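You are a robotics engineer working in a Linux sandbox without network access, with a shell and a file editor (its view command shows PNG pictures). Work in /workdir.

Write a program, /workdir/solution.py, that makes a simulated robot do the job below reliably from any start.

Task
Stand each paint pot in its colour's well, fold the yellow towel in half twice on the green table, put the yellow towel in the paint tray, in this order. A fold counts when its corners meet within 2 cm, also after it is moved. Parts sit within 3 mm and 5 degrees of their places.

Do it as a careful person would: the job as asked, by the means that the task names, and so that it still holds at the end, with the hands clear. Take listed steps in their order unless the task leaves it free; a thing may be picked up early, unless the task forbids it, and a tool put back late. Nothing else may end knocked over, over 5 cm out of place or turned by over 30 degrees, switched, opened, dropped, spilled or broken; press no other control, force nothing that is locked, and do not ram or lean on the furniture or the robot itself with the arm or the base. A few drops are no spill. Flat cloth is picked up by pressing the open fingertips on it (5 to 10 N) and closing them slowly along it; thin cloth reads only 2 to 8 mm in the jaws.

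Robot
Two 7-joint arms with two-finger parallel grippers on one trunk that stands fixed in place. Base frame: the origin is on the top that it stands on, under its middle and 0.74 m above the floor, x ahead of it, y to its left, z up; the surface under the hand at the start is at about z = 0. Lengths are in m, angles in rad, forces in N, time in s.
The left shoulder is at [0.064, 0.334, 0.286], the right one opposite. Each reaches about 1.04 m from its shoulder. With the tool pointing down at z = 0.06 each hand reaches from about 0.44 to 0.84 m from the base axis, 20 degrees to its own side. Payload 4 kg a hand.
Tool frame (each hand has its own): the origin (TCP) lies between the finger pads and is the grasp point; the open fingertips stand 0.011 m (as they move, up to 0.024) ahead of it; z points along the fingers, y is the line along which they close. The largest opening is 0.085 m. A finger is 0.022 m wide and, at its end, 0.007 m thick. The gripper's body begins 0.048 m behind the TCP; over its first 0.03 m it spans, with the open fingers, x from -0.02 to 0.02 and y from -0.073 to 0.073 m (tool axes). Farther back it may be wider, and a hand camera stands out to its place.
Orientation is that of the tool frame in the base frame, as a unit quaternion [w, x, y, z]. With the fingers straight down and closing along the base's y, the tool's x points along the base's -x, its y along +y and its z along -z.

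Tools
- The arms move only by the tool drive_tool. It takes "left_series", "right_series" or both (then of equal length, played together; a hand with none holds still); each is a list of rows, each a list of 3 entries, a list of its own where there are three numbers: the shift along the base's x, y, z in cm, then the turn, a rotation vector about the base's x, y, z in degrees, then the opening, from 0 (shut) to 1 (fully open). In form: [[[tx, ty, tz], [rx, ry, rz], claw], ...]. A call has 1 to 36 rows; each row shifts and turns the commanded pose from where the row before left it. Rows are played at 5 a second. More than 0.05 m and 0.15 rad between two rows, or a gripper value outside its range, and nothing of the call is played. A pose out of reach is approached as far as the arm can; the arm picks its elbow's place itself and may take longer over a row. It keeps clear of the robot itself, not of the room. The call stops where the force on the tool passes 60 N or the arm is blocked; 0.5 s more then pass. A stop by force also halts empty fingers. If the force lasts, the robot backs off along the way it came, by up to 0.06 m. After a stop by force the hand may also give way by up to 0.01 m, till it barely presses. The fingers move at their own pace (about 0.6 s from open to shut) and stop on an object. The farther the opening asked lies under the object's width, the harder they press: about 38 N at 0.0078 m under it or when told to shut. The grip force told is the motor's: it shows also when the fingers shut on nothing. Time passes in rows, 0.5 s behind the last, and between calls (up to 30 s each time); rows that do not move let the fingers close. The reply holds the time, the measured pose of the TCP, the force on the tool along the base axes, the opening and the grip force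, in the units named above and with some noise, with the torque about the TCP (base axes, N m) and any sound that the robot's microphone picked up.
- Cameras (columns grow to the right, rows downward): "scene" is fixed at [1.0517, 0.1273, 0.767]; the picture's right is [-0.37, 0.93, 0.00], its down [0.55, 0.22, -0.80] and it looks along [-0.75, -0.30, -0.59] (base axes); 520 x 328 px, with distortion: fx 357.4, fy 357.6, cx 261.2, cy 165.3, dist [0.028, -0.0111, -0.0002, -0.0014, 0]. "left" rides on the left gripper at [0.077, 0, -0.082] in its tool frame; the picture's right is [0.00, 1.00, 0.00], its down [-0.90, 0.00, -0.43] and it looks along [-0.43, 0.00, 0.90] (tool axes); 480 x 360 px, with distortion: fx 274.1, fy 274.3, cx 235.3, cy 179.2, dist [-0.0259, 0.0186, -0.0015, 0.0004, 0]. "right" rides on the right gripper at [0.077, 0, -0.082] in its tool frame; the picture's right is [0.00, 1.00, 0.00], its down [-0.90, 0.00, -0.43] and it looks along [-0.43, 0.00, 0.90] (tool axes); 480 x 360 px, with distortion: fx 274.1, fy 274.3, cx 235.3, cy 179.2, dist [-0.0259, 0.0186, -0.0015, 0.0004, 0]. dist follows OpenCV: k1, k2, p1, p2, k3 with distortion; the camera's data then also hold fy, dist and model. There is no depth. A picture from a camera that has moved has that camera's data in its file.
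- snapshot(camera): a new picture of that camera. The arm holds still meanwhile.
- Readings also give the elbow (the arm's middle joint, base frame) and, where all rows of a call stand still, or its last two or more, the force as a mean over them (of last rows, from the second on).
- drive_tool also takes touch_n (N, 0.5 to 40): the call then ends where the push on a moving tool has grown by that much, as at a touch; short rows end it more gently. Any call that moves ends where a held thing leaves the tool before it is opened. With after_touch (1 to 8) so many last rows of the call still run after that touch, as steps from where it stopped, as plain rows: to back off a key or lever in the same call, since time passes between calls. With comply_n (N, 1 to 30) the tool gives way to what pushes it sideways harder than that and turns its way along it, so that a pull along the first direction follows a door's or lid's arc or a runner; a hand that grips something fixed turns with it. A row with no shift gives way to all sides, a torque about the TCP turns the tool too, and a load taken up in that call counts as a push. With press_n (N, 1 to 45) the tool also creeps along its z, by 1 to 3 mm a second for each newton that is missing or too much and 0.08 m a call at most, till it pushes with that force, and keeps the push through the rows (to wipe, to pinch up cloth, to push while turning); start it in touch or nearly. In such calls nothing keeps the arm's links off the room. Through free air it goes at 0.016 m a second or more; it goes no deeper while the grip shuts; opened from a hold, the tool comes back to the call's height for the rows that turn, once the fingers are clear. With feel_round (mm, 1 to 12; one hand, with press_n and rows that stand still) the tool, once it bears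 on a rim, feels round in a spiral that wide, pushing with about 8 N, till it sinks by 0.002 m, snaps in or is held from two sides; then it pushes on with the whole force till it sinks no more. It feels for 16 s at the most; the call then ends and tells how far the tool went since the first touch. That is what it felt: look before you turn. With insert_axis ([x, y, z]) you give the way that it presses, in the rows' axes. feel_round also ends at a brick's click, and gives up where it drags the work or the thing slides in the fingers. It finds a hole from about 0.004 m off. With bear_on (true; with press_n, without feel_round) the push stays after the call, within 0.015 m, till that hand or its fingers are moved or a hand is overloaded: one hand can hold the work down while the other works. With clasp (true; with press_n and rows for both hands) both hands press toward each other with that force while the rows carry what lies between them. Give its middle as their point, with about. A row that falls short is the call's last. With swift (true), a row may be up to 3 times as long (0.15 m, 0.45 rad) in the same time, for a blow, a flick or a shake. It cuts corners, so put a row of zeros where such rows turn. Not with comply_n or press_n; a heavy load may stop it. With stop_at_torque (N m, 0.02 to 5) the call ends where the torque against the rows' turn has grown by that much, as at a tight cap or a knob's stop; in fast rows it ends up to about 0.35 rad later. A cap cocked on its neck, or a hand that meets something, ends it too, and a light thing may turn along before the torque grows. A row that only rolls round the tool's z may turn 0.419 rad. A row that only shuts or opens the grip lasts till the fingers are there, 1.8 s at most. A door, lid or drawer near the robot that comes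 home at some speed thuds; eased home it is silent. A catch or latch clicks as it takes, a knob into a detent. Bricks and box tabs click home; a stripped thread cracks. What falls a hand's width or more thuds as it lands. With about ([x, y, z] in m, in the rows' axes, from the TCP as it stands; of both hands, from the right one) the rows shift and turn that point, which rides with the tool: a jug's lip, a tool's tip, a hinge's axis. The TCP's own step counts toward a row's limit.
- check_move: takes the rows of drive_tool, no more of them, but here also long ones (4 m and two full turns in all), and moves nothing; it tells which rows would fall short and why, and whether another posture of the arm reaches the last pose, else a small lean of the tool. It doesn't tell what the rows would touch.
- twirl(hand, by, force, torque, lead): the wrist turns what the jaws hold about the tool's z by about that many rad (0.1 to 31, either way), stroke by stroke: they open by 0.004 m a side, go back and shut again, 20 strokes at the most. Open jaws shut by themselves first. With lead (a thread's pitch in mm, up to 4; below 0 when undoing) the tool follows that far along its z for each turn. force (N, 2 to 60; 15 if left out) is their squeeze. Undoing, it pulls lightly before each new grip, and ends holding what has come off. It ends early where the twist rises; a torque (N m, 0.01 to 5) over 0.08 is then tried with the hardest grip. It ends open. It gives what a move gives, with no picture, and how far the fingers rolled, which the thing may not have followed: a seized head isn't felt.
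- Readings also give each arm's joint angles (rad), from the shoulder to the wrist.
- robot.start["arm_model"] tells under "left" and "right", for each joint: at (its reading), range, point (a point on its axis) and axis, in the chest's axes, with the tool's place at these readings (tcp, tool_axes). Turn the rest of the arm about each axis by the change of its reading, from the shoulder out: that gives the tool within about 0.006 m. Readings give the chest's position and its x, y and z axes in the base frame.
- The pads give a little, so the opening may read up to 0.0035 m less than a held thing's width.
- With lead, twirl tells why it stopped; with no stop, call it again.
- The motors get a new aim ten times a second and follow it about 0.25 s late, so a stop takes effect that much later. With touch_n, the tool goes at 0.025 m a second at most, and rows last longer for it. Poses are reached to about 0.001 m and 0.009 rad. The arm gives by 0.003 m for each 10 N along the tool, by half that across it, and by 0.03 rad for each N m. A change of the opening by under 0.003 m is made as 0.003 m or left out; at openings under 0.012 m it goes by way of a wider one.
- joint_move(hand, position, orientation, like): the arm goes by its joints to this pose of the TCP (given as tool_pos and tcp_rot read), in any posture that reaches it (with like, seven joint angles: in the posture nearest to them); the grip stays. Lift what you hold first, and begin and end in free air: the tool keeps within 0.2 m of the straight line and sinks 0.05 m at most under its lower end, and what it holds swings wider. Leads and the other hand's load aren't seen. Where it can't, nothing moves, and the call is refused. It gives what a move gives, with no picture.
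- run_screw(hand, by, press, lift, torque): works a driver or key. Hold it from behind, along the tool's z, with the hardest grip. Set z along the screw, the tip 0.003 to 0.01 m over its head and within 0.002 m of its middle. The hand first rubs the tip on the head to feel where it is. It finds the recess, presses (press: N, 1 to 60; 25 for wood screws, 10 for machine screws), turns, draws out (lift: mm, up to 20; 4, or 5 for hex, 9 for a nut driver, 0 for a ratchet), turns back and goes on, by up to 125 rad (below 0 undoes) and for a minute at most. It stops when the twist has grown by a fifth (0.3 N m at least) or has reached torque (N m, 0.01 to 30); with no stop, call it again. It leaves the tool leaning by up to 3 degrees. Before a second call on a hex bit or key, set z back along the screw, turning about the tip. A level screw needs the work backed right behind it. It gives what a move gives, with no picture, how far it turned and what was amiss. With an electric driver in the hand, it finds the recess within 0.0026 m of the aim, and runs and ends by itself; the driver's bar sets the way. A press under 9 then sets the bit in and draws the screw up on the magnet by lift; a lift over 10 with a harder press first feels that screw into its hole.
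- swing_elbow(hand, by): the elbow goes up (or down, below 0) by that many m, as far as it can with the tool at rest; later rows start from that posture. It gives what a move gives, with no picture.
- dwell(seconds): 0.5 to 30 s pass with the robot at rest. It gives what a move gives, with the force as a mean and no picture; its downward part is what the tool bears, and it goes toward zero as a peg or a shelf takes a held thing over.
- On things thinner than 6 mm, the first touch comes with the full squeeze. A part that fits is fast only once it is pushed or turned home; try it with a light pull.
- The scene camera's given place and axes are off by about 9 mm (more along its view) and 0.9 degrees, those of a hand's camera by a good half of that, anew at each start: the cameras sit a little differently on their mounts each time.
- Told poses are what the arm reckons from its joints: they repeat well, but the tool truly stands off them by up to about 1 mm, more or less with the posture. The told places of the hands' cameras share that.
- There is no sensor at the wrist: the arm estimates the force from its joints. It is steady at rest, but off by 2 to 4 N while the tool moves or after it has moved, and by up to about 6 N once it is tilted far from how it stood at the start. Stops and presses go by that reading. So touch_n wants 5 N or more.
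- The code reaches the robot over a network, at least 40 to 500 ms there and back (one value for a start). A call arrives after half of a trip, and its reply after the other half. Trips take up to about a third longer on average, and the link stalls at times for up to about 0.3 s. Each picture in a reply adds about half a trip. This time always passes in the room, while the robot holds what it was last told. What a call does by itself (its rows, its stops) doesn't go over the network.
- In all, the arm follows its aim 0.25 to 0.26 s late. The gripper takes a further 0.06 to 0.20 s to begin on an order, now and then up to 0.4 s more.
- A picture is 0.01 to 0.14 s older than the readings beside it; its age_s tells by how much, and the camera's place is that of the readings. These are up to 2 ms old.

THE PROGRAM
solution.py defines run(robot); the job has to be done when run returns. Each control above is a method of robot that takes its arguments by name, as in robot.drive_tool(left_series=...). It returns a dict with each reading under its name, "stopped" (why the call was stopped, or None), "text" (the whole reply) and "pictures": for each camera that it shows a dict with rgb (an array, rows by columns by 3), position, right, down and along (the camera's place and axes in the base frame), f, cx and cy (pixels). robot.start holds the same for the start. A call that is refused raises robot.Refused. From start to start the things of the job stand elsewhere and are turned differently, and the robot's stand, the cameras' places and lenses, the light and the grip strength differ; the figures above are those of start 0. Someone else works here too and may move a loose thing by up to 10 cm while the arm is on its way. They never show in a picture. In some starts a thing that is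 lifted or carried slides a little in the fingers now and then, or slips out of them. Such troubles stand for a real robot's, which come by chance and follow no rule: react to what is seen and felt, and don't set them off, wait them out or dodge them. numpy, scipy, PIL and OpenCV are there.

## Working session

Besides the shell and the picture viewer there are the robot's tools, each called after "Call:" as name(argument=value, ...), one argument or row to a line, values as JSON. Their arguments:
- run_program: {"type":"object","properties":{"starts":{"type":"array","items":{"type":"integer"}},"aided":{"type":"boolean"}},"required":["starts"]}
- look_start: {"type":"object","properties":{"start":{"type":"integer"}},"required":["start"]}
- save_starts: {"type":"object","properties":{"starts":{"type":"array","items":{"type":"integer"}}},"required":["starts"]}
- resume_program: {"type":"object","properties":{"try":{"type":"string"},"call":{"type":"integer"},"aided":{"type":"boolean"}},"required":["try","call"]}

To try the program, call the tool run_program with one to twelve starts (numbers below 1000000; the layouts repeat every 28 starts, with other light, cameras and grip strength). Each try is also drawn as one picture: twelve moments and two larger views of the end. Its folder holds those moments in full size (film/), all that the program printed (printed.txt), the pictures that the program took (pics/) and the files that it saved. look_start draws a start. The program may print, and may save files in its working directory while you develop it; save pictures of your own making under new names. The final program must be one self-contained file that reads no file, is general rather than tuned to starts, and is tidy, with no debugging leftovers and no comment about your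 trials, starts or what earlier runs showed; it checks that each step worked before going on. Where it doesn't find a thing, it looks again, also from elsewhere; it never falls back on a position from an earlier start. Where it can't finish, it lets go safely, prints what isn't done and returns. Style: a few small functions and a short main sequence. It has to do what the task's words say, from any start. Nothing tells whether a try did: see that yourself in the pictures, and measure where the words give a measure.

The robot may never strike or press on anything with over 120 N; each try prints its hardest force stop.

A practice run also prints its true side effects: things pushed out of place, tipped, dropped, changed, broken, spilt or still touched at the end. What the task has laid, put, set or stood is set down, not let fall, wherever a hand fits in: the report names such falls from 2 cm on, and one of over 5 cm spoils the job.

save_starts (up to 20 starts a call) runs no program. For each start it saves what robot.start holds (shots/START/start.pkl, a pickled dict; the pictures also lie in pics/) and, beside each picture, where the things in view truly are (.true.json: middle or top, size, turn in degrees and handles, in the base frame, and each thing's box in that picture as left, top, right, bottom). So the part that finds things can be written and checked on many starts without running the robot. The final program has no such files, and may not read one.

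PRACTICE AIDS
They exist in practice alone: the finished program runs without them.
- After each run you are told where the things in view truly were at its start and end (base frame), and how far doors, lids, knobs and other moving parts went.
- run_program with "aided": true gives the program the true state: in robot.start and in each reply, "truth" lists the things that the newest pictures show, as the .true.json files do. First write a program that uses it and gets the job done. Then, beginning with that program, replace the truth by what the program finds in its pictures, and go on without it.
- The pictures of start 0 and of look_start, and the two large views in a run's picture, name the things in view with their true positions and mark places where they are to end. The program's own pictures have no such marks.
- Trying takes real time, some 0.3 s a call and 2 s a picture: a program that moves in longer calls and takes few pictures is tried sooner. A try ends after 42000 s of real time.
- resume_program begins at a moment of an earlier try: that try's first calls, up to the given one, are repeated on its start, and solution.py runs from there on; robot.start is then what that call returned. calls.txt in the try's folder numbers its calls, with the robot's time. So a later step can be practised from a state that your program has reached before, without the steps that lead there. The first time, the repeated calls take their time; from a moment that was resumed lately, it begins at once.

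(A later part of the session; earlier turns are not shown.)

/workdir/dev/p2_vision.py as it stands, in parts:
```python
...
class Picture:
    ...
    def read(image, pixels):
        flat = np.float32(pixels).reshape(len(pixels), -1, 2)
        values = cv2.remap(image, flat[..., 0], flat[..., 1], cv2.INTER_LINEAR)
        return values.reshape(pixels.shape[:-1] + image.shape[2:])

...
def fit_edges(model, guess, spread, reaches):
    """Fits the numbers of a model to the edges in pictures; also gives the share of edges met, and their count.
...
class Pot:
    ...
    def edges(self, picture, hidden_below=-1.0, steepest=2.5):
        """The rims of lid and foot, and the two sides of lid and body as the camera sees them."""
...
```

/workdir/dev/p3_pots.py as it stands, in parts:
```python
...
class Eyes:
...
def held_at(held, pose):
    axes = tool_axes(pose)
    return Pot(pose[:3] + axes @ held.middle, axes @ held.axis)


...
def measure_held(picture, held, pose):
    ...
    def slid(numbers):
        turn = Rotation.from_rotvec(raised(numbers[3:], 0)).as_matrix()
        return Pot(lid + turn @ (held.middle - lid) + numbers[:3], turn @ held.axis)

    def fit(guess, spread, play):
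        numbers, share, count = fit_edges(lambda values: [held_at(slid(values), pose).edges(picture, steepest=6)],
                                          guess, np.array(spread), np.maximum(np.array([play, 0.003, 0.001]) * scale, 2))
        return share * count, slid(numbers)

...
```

```bash
cd /workdir; python3 - <<'E'
s=open('dev/p3_pots.py').read()
a='''        numbers, share, count = fit_edges(lambda values: [held_at(slid(values), pose).edges(picture, steepest=6)],
                                          guess, np.array(spread), np.maximum(np.array([play, 0.003, 0.001]) * scale, 2))
'''
b='''        reaches = np.maximum(np.array([play, 0.003, 0.001]) * scale, 2)
        numbers, share, count = fit_edges(lambda values: [held_at(slid(values), pose).edges(picture, steepest=6)],
                                          guess, np.array(spread), reaches)
'''
assert a in s; open('dev/p3_pots.py','w').write(s.replace(a,b))
E
grep 'MOVED\|PLAN\|left the tool\|SEARCH\|INSPECT' /tmp/fake_start30/log.txt | sed 's/np.float64//; s/array//g; s/  */ /g' | cut -c1-170 | head -70
```

```text
SEARCH black None
PLAN black ((10.5), 'left', ([ 0.083, -0.126, 0.05 , 150. , -36. , 0. ]), ([ 0.14 , 0.409, 0.055, 180.028, -36. , 0. ]), ([0., 0., 1.]))
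SEARCH black [0.1441 0.4095]
INSPECT black [0.1441 0.4095] None true [0.1376 0.4096 0.029 2. ]
INSPECT black [ 0.3081 -0.3948] None true [0.1376 0.4096 0.029 2. ]
INSPECT black [0.0631 0.7799] None true [0.1376 0.4096 0.029 2. ]
INSPECT black [-0.1781 -0.1301] None true [0.1376 0.4096 0.029 2. ]
INSPECT black [0.1377 0.4499] None true [0.1376 0.4096 0.029 2. ]
MOVED black False [0.1376 0.4096 0.029 2. ] t=172
SEARCH black None
INSPECT black [-0.1826 0.0194] None true [0.1376 0.4096 0.029 2. ]
INSPECT black [-0.1798 0.5959] None true [0.1376 0.4096 0.029 2. ]
INSPECT black [-0.1766 -0.1075] None true [0.1376 0.4096 0.029 2. ]
INSPECT black [ 0.2983 -0.3644] None true [0.1376 0.4096 0.029 2. ]
MOVED black False [0.1376 0.4096 0.029 2. ] t=269
PLAN green ((8.1), 'left', ([ 0.156, -0.225, 0.05 , 165. , -36. , 0. ]), ([ 0.177, 0.41 , 0.055, 179.826, -36. , 0. ]), ([0., 0., 1.]))
SEARCH green [0.1828 0.4095]
INSPECT green [0.1828 0.4095] None true [0.1764 0.4095 0.029 2. ]
INSPECT green [0.178 0.4436] None true [0.1764 0.4095 0.029 2. ]
INSPECT green [0.1418 0.421 ] None true [0.1764 0.4095 0.029 2. ]
INSPECT green [0.1613 0.4327] None true [0.1764 0.4095 0.029 2. ]
MOVED green False [0.1764 0.4095 0.029 2. ] t=373
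SEARCH green None
INSPECT green [0.155 0.4462] None true [0.1764 0.4095 0.029 2. ]
INSPECT green [0.1901 0.4598] None true [0.1764 0.4095 0.029 2. ]
INSPECT green [0.2059 0.4118] None true [0.1764 0.4095 0.029 2. ]
INSPECT green [0.1432 0.4188] None true [0.1764 0.4095 0.029 2. ]
MOVED green False [0.1764 0.4095 0.029 2. ] t=438
PLAN teal ((7.8), 'left', ([ 0.438, -0.257, 0.051, 225. , -24. , 0. ]), ([ 0.214, 0.409, 0.056, 180.074, -24. , 0. ]), ([0., 0., 1.]))
[235] t=456.2 r=62 L 31 [0.3387, 0.0083, 0.1179] F [0.0, 0.0, 0.0] gap 0.032 q [-1.2, 0.6, 0.0, 1.7, 0.6, 1.6, -0.8] the held thing left the tool 
SEARCH teal [ 0.4381 -0.2545]
INSPECT teal [ 0.4381 -0.2545] None true [ 0.3174 -0.0223 0.017 90. ]
INSPECT teal [ 0.3175 -0.0224] (([ 0.3181, -0.0222, 0.0155]), ([ 0.5029, -0.8635, 0.0384])) true [ 0.3174 -0.0223 0.017 90. ]
MOVED teal False [ 0.3174 -0.0223 0.017 90. ] t=578
PLAN teal ((16.6), 'left', ([ 0.33 , -0.042, 0.029, 120.214, -27.797, 0. ]), ([ 0.311, -0.038, 0.047, 15. , 60. , 0. ]), ([0., 0., 1.]))
[298] t=591.4 r=96 L 21 [0.3105, -0.0377, 0.1087] F [0.0, 0.0, 0.0] gap 0.032 q [-1.2, 0.6, 0.0, 1.7, 0.6, 1.6, 2.4] the held thing left the tool 
SEARCH teal [ 0.3296 -0.0421]
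INSPECT teal [ 0.3296 -0.0421] (([ 0.3079, -0.0553, 0.0179]), ([-0.2858, 0.9577, 0.0321])) true [ 0.3078 -0.0558 0.017 90. ]
MOVED teal False [ 0.3078 -0.0558 0.017 90. ] t=645
PLAN blue ((4.9), 'left', ([ 0.139, 0.034, 0.051, 135. , -24. , 0. ]), ([ 0.252, 0.409, 0.056, 180.065, -24. , 0. ]), ([0., 0., 1.]))
[328] t=662.0 r=124 L 15 [0.2609, 0.4218, 0.1179] F [0.0, 0.0, 0.0] gap 0.032 q [-1.2, 0.6, 0.0, 1.7, 0.6, 1.6, 0.3] the held thing left the tool 
SEARCH blue [0.1428 0.0313]
INSPECT blue [0.1428 0.0313] None true [ 0.2468 0.4083 0.017 90. ]
INSPECT blue [0.2631 0.4345] None true [ 0.2468 0.4083 0.017 90. ]
INSPECT blue [0.2457 0.4259] None true [ 0.2468 0.4083 0.017 90. ]
INSPECT blue [0.2267 0.3797] None true [ 0.2468 0.4083 0.017 90. ]
INSPECT blue [0.2359 0.4219] None true [ 0.2468 0.4083 0.017 90. ]
MOVED blue False [ 0.2468 0.4083 0.017 90. ] t=782
SEARCH blue None
INSPECT blue [0.2469 0.4256] None true [ 0.2468 0.4083 0.017 90. ]
MOVED blue False [ 0.2468 0.4083 0.017 90. ] t=840
PLAN purple ((3.6), 'left', ([ 0.27 , -0.144, 0.052, 120. , -12. , 0. ]), ([ 0.288, 0.41 , 0.057, 180.183, -12. , 0. ]), ([0., 0., 1.]))
MOVED purple True [0.2847 0.4089 0.0287 1. ] t=860
PLAN pink ((4.0), 'left', ([ 0.069, -0.2 , 0.052, 195. , -12. , 0. ]), ([ 0.326, 0.41 , 0.057, 180.201, -12. , 0. ]), ([0., 0., 1.]))
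MOVED pink True [0.3223 0.409 0.0288 1. ] t=880
PLAN red ((2.5), 'left', ([ 0.207, 0.039, 0.052, 120. , 0. , 0. ]), ([ 0.362, 0.41 , 0.057, 180.18 , 0. , 0. ]), ([0., 0., 1.]))
[452] t=891.3 r=168 L 16 [0.361, 0.335, 0.1188] F [0.0, 0.0, 0.0] gap 0.032 q [-1.2, 0.6, 0.0, 1.7, 0.6, 1.6, 0.3] the held thing left the tool 
SEARCH red [0.2062 0.0405]
INSPECT red [0.2062 0.0405] None true [ 0.3422 0.3188 0.017 90. ]
INSPECT red [0.3416 0.3205] (([0.3431, 0.3186, 0.0139]), ([ 0.8252, -0.5597, -0.0763])) true [ 0.3422 0.3188 0.017 90. ]
MOVED red False [ 0.3422 0.3188 0.017 90. ] t=1002
PLAN red ((13.3), 'right', ([ 0.363, 0.305, 0.026, 145.849, -34.374, 0. ]), ([ 0.404, 0.302, 0.047, 285. , 60. , 0. ]), ([0., 0., 1.]))
MOVED red True [0.4016 0.3122 0.0848 4. ] t=1031
PLAN red ((1.8), 'left', ([ 0.402, 0.31 , 0.052, 180. , 0. , 0. ]), ([ 0.362, 0.41 , 0.057, 180.117, 0. , 0. ]), ([0., 0., 1.]))
MOVED red True [0.3607 0.4089 0.0288 1. ] t=1053
PLAN orange ((4.8), 'left', ([ 0.336, -0.351, 0.052, 330. , -12. , 0. ]), ([ 0.403, 0.41 , 0.057, 179.956, -12. , 0. ]), ([0., 0., 1.]))
[541] t=1070.8 r=214 L 32 [0.3053, 0.2766, 0.1185] F [0.0, 0.0, 0.0] gap 0.032 q [-1.2, 0.6, 0.0, 1.7, 0.6, 1.6, 0.8] the held thing left the tool 
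SEARCH orange [ 0.3393 -0.3535]
INSPECT orange [ 0.3393 -0.3535] None true [ 0.3358 0.2914 0.017 90. ]
INSPECT orange [0.3317 0.2912] (([0.3357, 0.2916, 0.0169]), ([ 0.2605, -0.965 , 0.03 ])) true [ 0.3358 0.2914 0.017 90. ]
```

```bash
cd /workdir; cat dev/build.sh; wc -l dev/p*.py
```

```text
cd /workdir/dev; cat p1_motion.py p2_vision.py p3_pots.py p4_towel.py p5_main.py "$@" > ../solution.py
   394 dev/p1_motion.py
   310 dev/p1_old.py
   350 dev/p1_old2.py
   383 dev/p1_v018.py
   394 dev/p1_v019.py
   391 dev/p1_v020.py
   327 dev/p2_v020.py
   328 dev/p2_vision.py
   513 dev/p3_pots.py
   494 dev/p3_v017.py
   503 dev/p3_v018.py
   503 dev/p3_v020.py
   552 dev/p4_towel.py
   436 dev/p4_v017.py
   466 dev/p4_v018.py
   520 dev/p4_v019.py
   536 dev/p4_v020.py
    51 dev/p5_main.py
    49 dev/p5_v020.py
    14 dev/pinchlog.py
  7514 total
```

```bash
cd /workdir; sh dev/build.sh devlog.py exp12.py hooks_pots.py hooks_towel.py; python3 -c "import ast;ast.parse(open('solution.py').read())"; cat dev/exp12.py; cat dev/p5_main.py; (timeout 400 python3 dev/fakep.py 30 2>&1 | tail -8)
```

```text
SIM_CAP,REAL_CAP=1400,9000


def towel_in_tray(eyes):
    """The towel's outline in the tray's axes, or None where the tray holds no towel."""
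    picture = eyes.look(eyes.tray.world([0, -0.01]), 0.36)
    if picture is None:
        raise GiveUp("the towel could not be checked in the tray")
    eyes.follow_tray(picture)
    picture.hide([eyes.well(number).hull(0.004) for number in range(len(WELLS))])
    grid = plan_grid(Rectangle([0, 0], 0, [0.25, 0.16]), CELL) + [0, 0.075]
    colours, seen = picture.look_at(raised(eyes.tray.world(grid), 0.012))
    yellow = ndimage.binary_opening(is_yellow(colours) & (colours[..., 1] > 0.53) & seen, iterations=2)
    outline = Outline(grid, ndimage.binary_closing(yellow, iterations=5), yellow)
    return outline if outline.share > 0.1 and eyes.tray.depth(eyes.tray.world(outline.points.mean(0))) > 0.05 else None


def put_towel_away(arms, eyes):
    """Does whichever step the towel's outline calls for, till it lies folded in the tray."""
    bench = Bench(arms, eyes)
    for _ in range(12):
        try:
            outline = bench.survey()
            bench.folds = max((folds for folds in range(1, bench.folds + 1) if outline.is_folded(folds)), default=0)
            step = (first_fold, second_fold, into_tray)[bench.folds]
            step(bench, outline)
        except (Mishap, arms.robot.Refused):
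            bench.put_down()
            continue
        outline = towel_in_tray(eyes) if step is into_tray else None
        if outline is not None:
            if 2 * outline.box().half.max() > SIZES[2, 0] + 0.025:
                raise GiveUp("the towel lies in the tray, but no longer neatly folded")
            return
    raise GiveUp("the towel is not folded twice and laid in the tray")


def run(robot):
    arms = Arms(robot)
    eyes = Eyes(arms)
    left_to_do = "the pots and the towel"
    try:
        eyes.survey()
        fill_wells(arms, eyes)
        left_to_do = "the towel"
        put_towel_away(arms, eyes)
    except (GiveUp, robot.Refused) as reason:
        print(f"Not done: {left_to_do}; {reason}.")
    for hand in list(arms.load):
        set_down(arms, hand)
    for hand in HANDS if arms.table else ():
        arms.rest(hand)
time up
30 clock 1402 pics 327 cpu 233 off [3.7, 4.4, 1.3, 1.6, 4.7, 1.8, 1.1, 4.8, 0.8]
```

```bash
cd /workdir; cat dev/p1_motion.py
```

```text
"""Stand the paint pots in their wells, fold the towel twice and lay it in the tray."""
from collections import namedtuple
from contextlib import suppress
from itertools import product

import cv2
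import numpy as np
from scipy import ndimage
from scipy.optimize import least_squares
from scipy.spatial.transform import Rotation

# A pose is [x, y, z, yaw, tilt, roll] in m and degrees. At yaw 0 the fingers close along the base's y and
# the camera is on the -x side; tilt leans the hand about the closing line (below 0: to the camera's side), and
# roll leans it across that line.

HANDS, SIDE = ("left", "right"), {"left": 1, "right": -1}
SHOULDER = {"left": np.array([0.06, 0.33, 0.286]), "right": np.array([0.06, -0.33, 0.286])}
UPPER_ARM, FOREARM, HAND_LENGTH = 0.4208, 0.3143, 0.3095
FULL_GAP, TIP = 0.085, 0.024
TRAVEL_Z = 0.16


class GiveUp(Exception):
    """A step cannot be finished."""


# ---------------------------------------------------------------- small geometry

def wrap(degrees):
    return (degrees + 180.0) % 360.0 - 180.0


def unit(v):
    return v / np.maximum(np.linalg.norm(v, axis=-1, keepdims=True), 1e-9)


def heading(v):
    return np.degrees(np.arctan2(v[..., 1], v[..., 0]))


def direction(degrees):
    return np.stack([np.cos(np.radians(degrees)), np.sin(np.radians(degrees))], -1)


def left_of(v):
    return np.stack([-v[..., 1], v[..., 0]], -1)


def distance(a, b):
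    return np.linalg.norm(np.asarray(a) - np.asarray(b), axis=-1)


def angle(a, b):
    return np.degrees(np.arccos(np.clip(np.sum(a * b, -1), -1, 1)))


def pose_at(xy, z, yaw, tilt=0.0, roll=0.0):
    return np.array([xy[0], xy[1], z, yaw, tilt, roll], float)


def at_height(pose, z):
    return pose_at(pose, z, *pose[3:])


def lifted(pose, by):
    return at_height(pose, pose[2] + by)


def tool_axes(poses):
    """Rotation matrices whose columns are the tool's x, y and z."""
    turns = Rotation.from_euler("ZYX", np.reshape(poses[..., 3:], (-1, 3)), degrees=True)
    return turns.as_matrix().reshape(poses.shape[:-1] + (3, 3)) * [-1, 1, -1]


def tool_angles(axes, near):
    """Yaw, tilt and roll of a tool frame, with the yaw in the same turn as near."""
    angles = Rotation.from_matrix(axes * [-1, 1, -1]).as_euler("ZYX", degrees=True)
    angles[..., 0] = near + wrap(angles[..., 0] - near)
    return angles


def finger_length(opening):
    """How far the fingertips stand ahead of the TCP; they swing back as they open."""
    return TIP - 0.053 * (1 - np.sqrt(1 - np.clip(0.746 * np.asarray(opening) - 0.088, 0, 1) ** 2))


def with_tips_at(poses, opening=0.0):
    """The poses that bring the fingertips, not the TCP, to the given places."""
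    poses = np.array(poses, float)
    poses[..., :3] -= finger_length(opening) * tool_axes(poses)[..., 2]
    return poses


# ---------------------------------------------------------------- the arms' reach and room

def balls_along(a, b, count, radius):
    """Balls [x, y, z, r] on the line from a to b."""
    a, b = np.asarray(a, float)[..., None, :], np.asarray(b, float)[..., None, :]
    centres = a + (b - a) * np.linspace(0, 1, count)[:, None]
    return np.concatenate([centres, np.full(centres.shape[:-1] + (1,), radius)], -1)


TRUNK = np.vstack([balls_along([-0.008, 0, 0.1], [-0.17, 0, 0.9], 22, 0.028),
                   balls_along([-0.09, 0, 0.082], [0.04, 0, 0.082], 6, 0.034), [[0, 0, 0.02, 0.052]]]
                  + [balls_along(s * [1, 1, 0], s - [0, 0, 0.1], 6, 0.05) for s in SHOULDER.values()]
                  + [balls_along(s - [0, 0, 0.05], s, 2, 0.062) for s in SHOULDER.values()])


def hand_balls(opening):
    """The hand in its tool frame: six balls for the fingers, then body, cameras and wrist."""
    half = opening * FULL_GAP / 2
    sides = [[0, half + 0.003, 0.013, 0.011], [0, half + 0.009, -0.01, 0.013], [0, half + 0.014, -0.036, 0.018],
             [0, 0.045, -0.07, 0.028], [0.06, 0.025, -0.17, 0.03]]
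    middle = [[0.085, 0, -0.092, 0.028], [0, 0, -0.09, 0.04], [0, 0, -0.14, 0.047], [0, 0, -0.19, 0.047],
              [0, 0, -0.25, 0.05], [0, 0, -HAND_LENGTH, 0.06]]
    return np.array([[x, s * y, z, r] for x, y, z, r in sides for s in (1, -1)] + middle)


def carried(poses, local):
    """Points or balls of the tool frame in the base frame."""
    centres = poses[..., None, :3] + np.einsum("...ij,kj->...ki", tool_axes(poses), local[:, :3])
    return np.concatenate([centres, np.broadcast_to(local[:, 3:], centres.shape[:-1] + local[0, 3:].shape)], -1)


def posture(hand, poses):
    """Elbow, wrist and the least angle (degrees) that a joint has to spare, with the elbow up."""
    axes = tool_axes(poses)
    wrist = poses[..., :3] - HAND_LENGTH * axes[..., 2]
    reach = wrist - SHOULDER[hand]
    span = np.linalg.norm(reach, axis=-1)
    outward = unit(reach * [1, 1, 0])
    lift = np.arcsin(reach[..., 2] / span) + np.arccos(
        np.clip((UPPER_ARM ** 2 + span ** 2 - FOREARM ** 2) / (2 * UPPER_ARM * span), -1, 1))
    elbow = SHOULDER[hand] + UPPER_ARM * (np.cos(lift)[..., None] * outward + np.sin(lift)[..., None] * [0, 0, 1])
    forearm = unit(wrist - elbow)
    hinge = unit(np.cross(forearm, axes[..., 2]))
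    elbow_bend, wrist_bend = angle(unit(elbow - SHOULDER[hand]), forearm), angle(forearm, axes[..., 2])
    spare = [143 - elbow_bend, elbow_bend - 20, 114 - wrist_bend, wrist_bend - 12,
             166 - angle(hinge, -axes[..., 1]), 120 - angle(hinge, np.cross([0, 0, 1], outward)),
             165 - np.abs(heading(outward))]
    return elbow, wrist, np.min(spare, 0)


def arm_balls(hand, poses, opening, elbow=None):
    """Balls that cover the hand (first 16), the forearm (5) and the upper arm (5)."""
    planned_elbow, wrist, _ = posture(hand, poses)
    elbow = planned_elbow if elbow is None else elbow
    return np.concatenate([carried(poses, hand_balls(opening)),
                           balls_along(wrist + 0.2 * (elbow - wrist), elbow, 5, 0.055),
                           balls_along(elbow + 0.15 * (SHOULDER[hand] - elbow),
                                       elbow + 0.85 * (SHOULDER[hand] - elbow), 5, 0.055)], -2)


def ball_gap(a, b):
    """The least gap between two sets of balls."""
    gaps = distance(a[..., :, None, :3], b[..., None, :, :3]) - a[..., :, None, 3] - b[..., None, :, 3]
    return gaps.min((-1, -2), initial=1.0)


class Rectangle:
    """A level rectangle: its middle, the heading of its own x and its half sizes."""

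    def __init__(self, middle, yaw, half):
        self.middle, self.yaw, self.half = np.array(middle, float), float(yaw), np.array(half, float)
        self.axes = np.array([direction(self.yaw), direction(self.yaw + 90.0)])

    def local(self, xy):
        return (np.asarray(xy)[..., :2] - self.middle) @ self.axes.T

    def world(self, local):
        return self.middle + np.asarray(local) @ self.axes

    def place(self):
        return np.r_[self.middle, self.yaw]

    def corners(self):
        return self.world(self.half * [[-1, -1], [1, -1], [1, 1], [-1, 1]])

    def depth(self, xy):
        """How far inside the points lie; below 0 outside."""
        return (self.half - np.abs(self.local(xy))).min(-1)


class Arms:
    """Moves the hands, and keeps them off the trunk, each other, the wall and the things on the table."""

    def __init__(self, robot):
        self.robot = robot
        self.reading = dict(robot.start)
        self.opening = {hand: min(1.0, self.gap(hand) / FULL_GAP) for hand in HANDS}
        self.table = None
        self.things = {}
        self.load = {}
        self.random = np.random.default_rng(0)

    def gap(self, hand):
        return self.reading[hand + "_finger_gap"]

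    def pose(self, hand):
        """Where the hand is; its yaw is counted so that it follows the last joint without a jump."""
        w, x, y, z = self.reading[hand + "_tcp_rot"]
        axes, position = Rotation.from_quat([x, y, z, w]).as_matrix(), np.array(self.reading[hand + "_tool_pos"])
        last_joint = np.degrees(self.reading[hand + "_joint angles"][6]) * -SIDE[hand]
        bearing = heading(position - HAND_LENGTH * axes[:, 2] - SHOULDER[hand])
        return np.r_[position, tool_angles(axes, bearing + 180 + last_joint)]

    def tips(self, hand):
        pose = self.pose(hand)
        return pose[:3] + finger_length(self.opening[hand]) * tool_axes(pose)[:, 2]

    @staticmethod
    def bearing(hand, poses):
        return heading(poses[..., :3] - HAND_LENGTH * tool_axes(poses)[..., 2] - SHOULDER[hand])

    def twist(self, hand, poses):
        """How far the last joint is turned from its middle."""
        return wrap(poses[..., 3] - self.bearing(hand, poses) - 180)

    def unwound(self, hand, pose):
        """The same pose with the yaw that the last joint can take."""
        return pose_at(pose, pose[2], self.bearing(hand, pose) + 180 + self.twist(hand, pose), *pose[4:])

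    def room(self, hand, poses, opening=None, ignore=(), other=None):
        """For each pose the least clearance in m; a joint near its end counts 1 mm a degree.

        other gives the other hand's poses; by default it stays where it is, with False it is left out."""
        poses = np.atleast_2d(poses)
        balls = arm_balls(hand, poses, self.opening[hand] if opening is None else opening)
        gaps = [posture(hand, poses)[2] / 1000, ball_gap(balls[:, :21], TRUNK) - 0.005,
                ball_gap(balls[:, :14], balls[:, 21:]), (balls[:, 6:, 2] - balls[:, 6:, 3]).min(1) - 0.012]
        partner = other_hand(hand)
        if other is None:
            elbow = np.array(self.reading[partner + "_elbow"])
            gaps.append(ball_gap(balls, arm_balls(partner, self.pose(partner), self.opening[partner], elbow)) - 0.02)
        elif other is not False:
            gaps.append(ball_gap(balls, arm_balls(partner, np.atleast_2d(other), self.opening[partner])) - 0.01)
        things = [b for name, b in self.things.items() if name not in ignore]
        if things:
            gaps.append(ball_gap(balls[:, :16], np.vstack(things)))
        if hand in self.load:
            gaps.append(ball_gap(carried(poses, self.load[hand]), np.vstack(things + [TRUNK])))
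        if self.table is not None:
            sill = np.where(balls[..., 2] - balls[..., 3] < 0.14, 0.045, 0.005)
            local = self.table.local(balls)
            gaps.append((local[..., 0] + self.table.half[0] - balls[..., 3] - sill).min(1))
            gaps.append((self.table.half[1] + 0.25 - np.abs(local[..., 1])).min(1))
        return np.min(gaps, 0)

    def line(self, start, goal, count):
        return start + (goal - start) * np.linspace(0, 1, count + 1)[1:, None]

    def arc(self, hand, start, goal):
        """Poses from start to goal that swing about the arm's own foot."""
        ends = np.array([start, goal])
        offset = ends[:, :2] - SHOULDER[hand][:2]
        ends[:, 0], ends[:, 1] = np.linalg.norm(offset, axis=1), heading(offset)
        change = np.abs(ends[1] - ends[0])
        length = np.linalg.norm([change[0], change[2], np.radians(change[1]) * ends[:, 0].max()])
        poses = self.line(ends[0], ends[1], int(max(length / 0.048, np.linalg.norm(change[3:]) / 7.5)) + 1)
        poses[:, :2] = SHOULDER[hand][:2] + poses[:, :1] * direction(poses[:, 1])
        return poses

    def route(self, hand, goal, lowest=TRAVEL_Z):
        """A clear way to goal: up, round about at a safe height, and down."""
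        start, goal = self.pose(hand), self.unwound(hand, goal)
        first, last = at_height(start, max(start[2], lowest)), at_height(goal, max(goal[2], lowest))
        rise = self.line(start, first, int(np.ceil((first[2] - start[2]) / 0.048)))
        fall = self.line(last, goal, int(np.ceil((last[2] - goal[2]) / 0.048)))
        allowed = min(0.0, self.room(hand, np.array([start, first, last])).min() - 0.003)
        direct, trees = np.vstack([first, self.arc(hand, first, last)]), ([first[None]], [last[None]])
        found = [direct] if self.room(hand, direct).min() >= allowed else []
        if not found or self.brink(hand, direct) > 2:
            for attempt in range(500):
                via = self.via(hand, first, last, lowest)
                out, back = [self.grow(hand, tree, via, allowed) for tree in trees]
                if out is not None and back is not None:
                    found.append(np.vstack([out, back[-2::-1]]))
                if len(found) * attempt > 150:
                    break
        best = min(found, key=lambda path: len(path) + 300 * path[:, 2].mean() + self.brink(hand, path), default=None)
        return None if best is None else np.vstack([rise, best[1:], fall])

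    def brink(self, hand, path):
        """The cost of carrying something near the table's edge, where it would roll off if it slipped."""
        return np.sum(np.maximum(0.14 - self.table.depth(path), 0) ** 2) * 600 if hand in self.load else 0

    def grow(self, hand, tree, via, allowed):
        """Leads the tree's root, else the path in it that ends nearest, on to via; None where that is not clear."""
        nearest = min(tree, key=lambda path: distance(path[-1, :4] / [1, 1, 1, 400], via[:4] / [1, 1, 1, 400]))
        for stem in tree[:1] + [nearest] * (nearest is not tree[0]):
            leg = self.arc(hand, stem[-1], via)
            if self.room(hand, leg).min() >= allowed:
                tree.append(np.vstack([stem, leg]))
                return tree[-1]
        return None

    def via(self, hand, start, goal, lowest):
        pose = start + (goal - start) * self.random.uniform(0.05, 0.95)
        swing = heading(pose[:2] - SHOULDER[hand][:2]) + self.random.normal(0, 20)
        xy = SHOULDER[hand][:2] + self.random.uniform(0.15, 0.55) * direction(swing)
        return self.unwound(hand, pose_at(xy, lowest + 0.28 * max(self.random.uniform(-1, 1), 0) ** 2,
                                          pose[3] + self.random.normal(0, 30), *pose[4:] * self.random.uniform()))

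    def play(self, paths, openings=None, **options):
        """Drives the hands through lists of poses, a row for each; returns why it stopped, if it did."""
        count = max(len(path) for path in paths.values())
        series, stopped = {}, None
        for hand, path in paths.items():
            path = np.vstack([self.pose(hand), path] + [path[-1:]] * (count - len(path)))
            grips = np.broadcast_to((openings or {}).get(hand, self.opening[hand]), count)
            turns = Rotation.from_matrix(tool_axes(path))
            shifts, turns = 100 * np.diff(path[:, :3], axis=0), (turns[1:] * turns[:-1].inv()).as_rotvec(degrees=True)
            series[hand] = [[shift.round(3).tolist(), turn.round(3).tolist(), float(grip)]
                            for shift, turn, grip in zip(shifts, turns, grips)]
        for row in range(0, count, 36):
            reply = self.robot.drive_tool(**{h + "_series": s[row:row + 36] for h, s in series.items()}, **options)
            self.reading.update(reply)
            self.opening.update({hand: rows[row:row + 36][-1][2] for hand, rows in series.items()})
            stopped = reply["stopped"] or next((key for key in reply if "out of reach" in key), None)
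            if stopped:
                break
        return stopped

    def straight(self, stops, step=0.045):
        """Rows along straight lines through each hand's stops, the hands keeping time with each other."""
        chains = {h: np.array([self.pose(h)] + [self.unwound(h, p) for p in poses]) for h, poses in stops.items()}
        changes = np.abs([np.diff(chain, axis=0) for chain in chains.values()])
        counts = np.maximum(np.linalg.norm(changes[..., :3], axis=-1) / step,
                            changes[..., 3:].sum(-1) / 8.4).max(0).astype(int) + 1
        return {hand: np.vstack([self.line(a, b, n) for a, b, n in zip(chain, chain[1:], counts)])
                for hand, chain in chains.items()}

    def leaning(self, hand, tips, yaw, aside):
        """The fingertips at a place, the hand leaning aside (degrees, [x, y]) and along its arm as the joints need."""
        leans = aside + np.outer(sorted(range(-48, 61, 3), key=abs), -unit(tips[:2] - SHOULDER[hand][:2]))
        turns = Rotation.from_rotvec(np.c_[left_of(leans), np.zeros(len(leans))], degrees=True)
        axes = turns.as_matrix() @ tool_axes(pose_at(tips, 0, yaw))
        poses = with_tips_at(np.c_[np.tile(tips, (len(leans), 1)), tool_angles(axes, yaw)])
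        return poses[np.argmax(np.minimum(posture(hand, poses)[2], 8))]

    def pair_room(self, paths):
        return min(self.room(h, path, other=paths.get(other_hand(h))).min() for h, path in paths.items())

    def move(self, hand, *stops, step=0.045, opening=None, **options):
        return self.play(self.straight({hand: stops}, step), None if opening is None else {hand: opening}, **options)

    def grip(self, openings):
        return self.play(self.straight({hand: [self.pose(hand)] for hand in openings}), openings)

    def travel(self, hand, goal, opening=None, lowest=TRAVEL_Z):
        path = self.route(hand, goal, lowest)
        if path is None:
            return "no clear way"
        return self.play({hand: path}, None if opening is None else {hand: opening})

    def untwist(self, hand):
        """Brings the elbow back over the arm's foot when it has drifted aside."""
        if abs(self.reading[hand + "_joint angles"][2]) < 0.45 or self.tips(hand)[2] < 0.07:
            return
        pose, side = self.pose(hand), SIDE[hand]
        (elbow, wrist, _), bearing = posture(hand, pose), self.bearing(hand, pose)
        upper, fore = unit(elbow - SHOULDER[hand]), unit(wrist - elbow)
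        like = np.radians([-side * bearing, 90 - angle(upper[:2], direction(bearing)), 0, angle(upper, fore), 0,
                           angle(fore, tool_axes(pose)[:, 2]), -side * self.twist(hand, pose)])
        with suppress(self.robot.Refused):
            self.reading.update(self.robot.joint_move(hand=hand, position=self.reading[hand + "_tool_pos"],
                                                      orientation=self.reading[hand + "_tcp_rot"], like=like.tolist()))

    def go(self, hand, goal, opening=None, lowest=TRAVEL_Z):
        """Takes an empty hand to goal with the other one out of its way; returns why it did not get there."""
        self.rest(other_hand(hand))
        self.untwist(hand)
        stopped = self.travel(hand, goal, opening, lowest)
        if stopped:
            self.travel(hand, self.rest_pose(hand))
            self.untwist(hand)
            stopped = self.travel(hand, goal, opening, lowest)
        return stopped

    def rest_pose(self, hand):
        """Out of the other arm's way, to its own side."""
        side = SIDE[hand]
        poses = np.array([pose_at(SHOULDER[hand][:2] + reach * direction(side * swing), 0.28, side * swing + 180)
                          for swing in (65, 50, 35, 20, 5) for reach in (0.33, 0.27)])
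        return poses[np.argmax(self.room(hand, poses, other=False) > 0.004)]

    def rest(self, hand):
        if distance(self.pose(hand)[:3], self.rest_pose(hand)[:3]) > 0.05:
            self.travel(hand, self.rest_pose(hand))
            self.untwist(hand)


def other_hand(hand):
    return HANDS[1 - HANDS.index(hand)]
```

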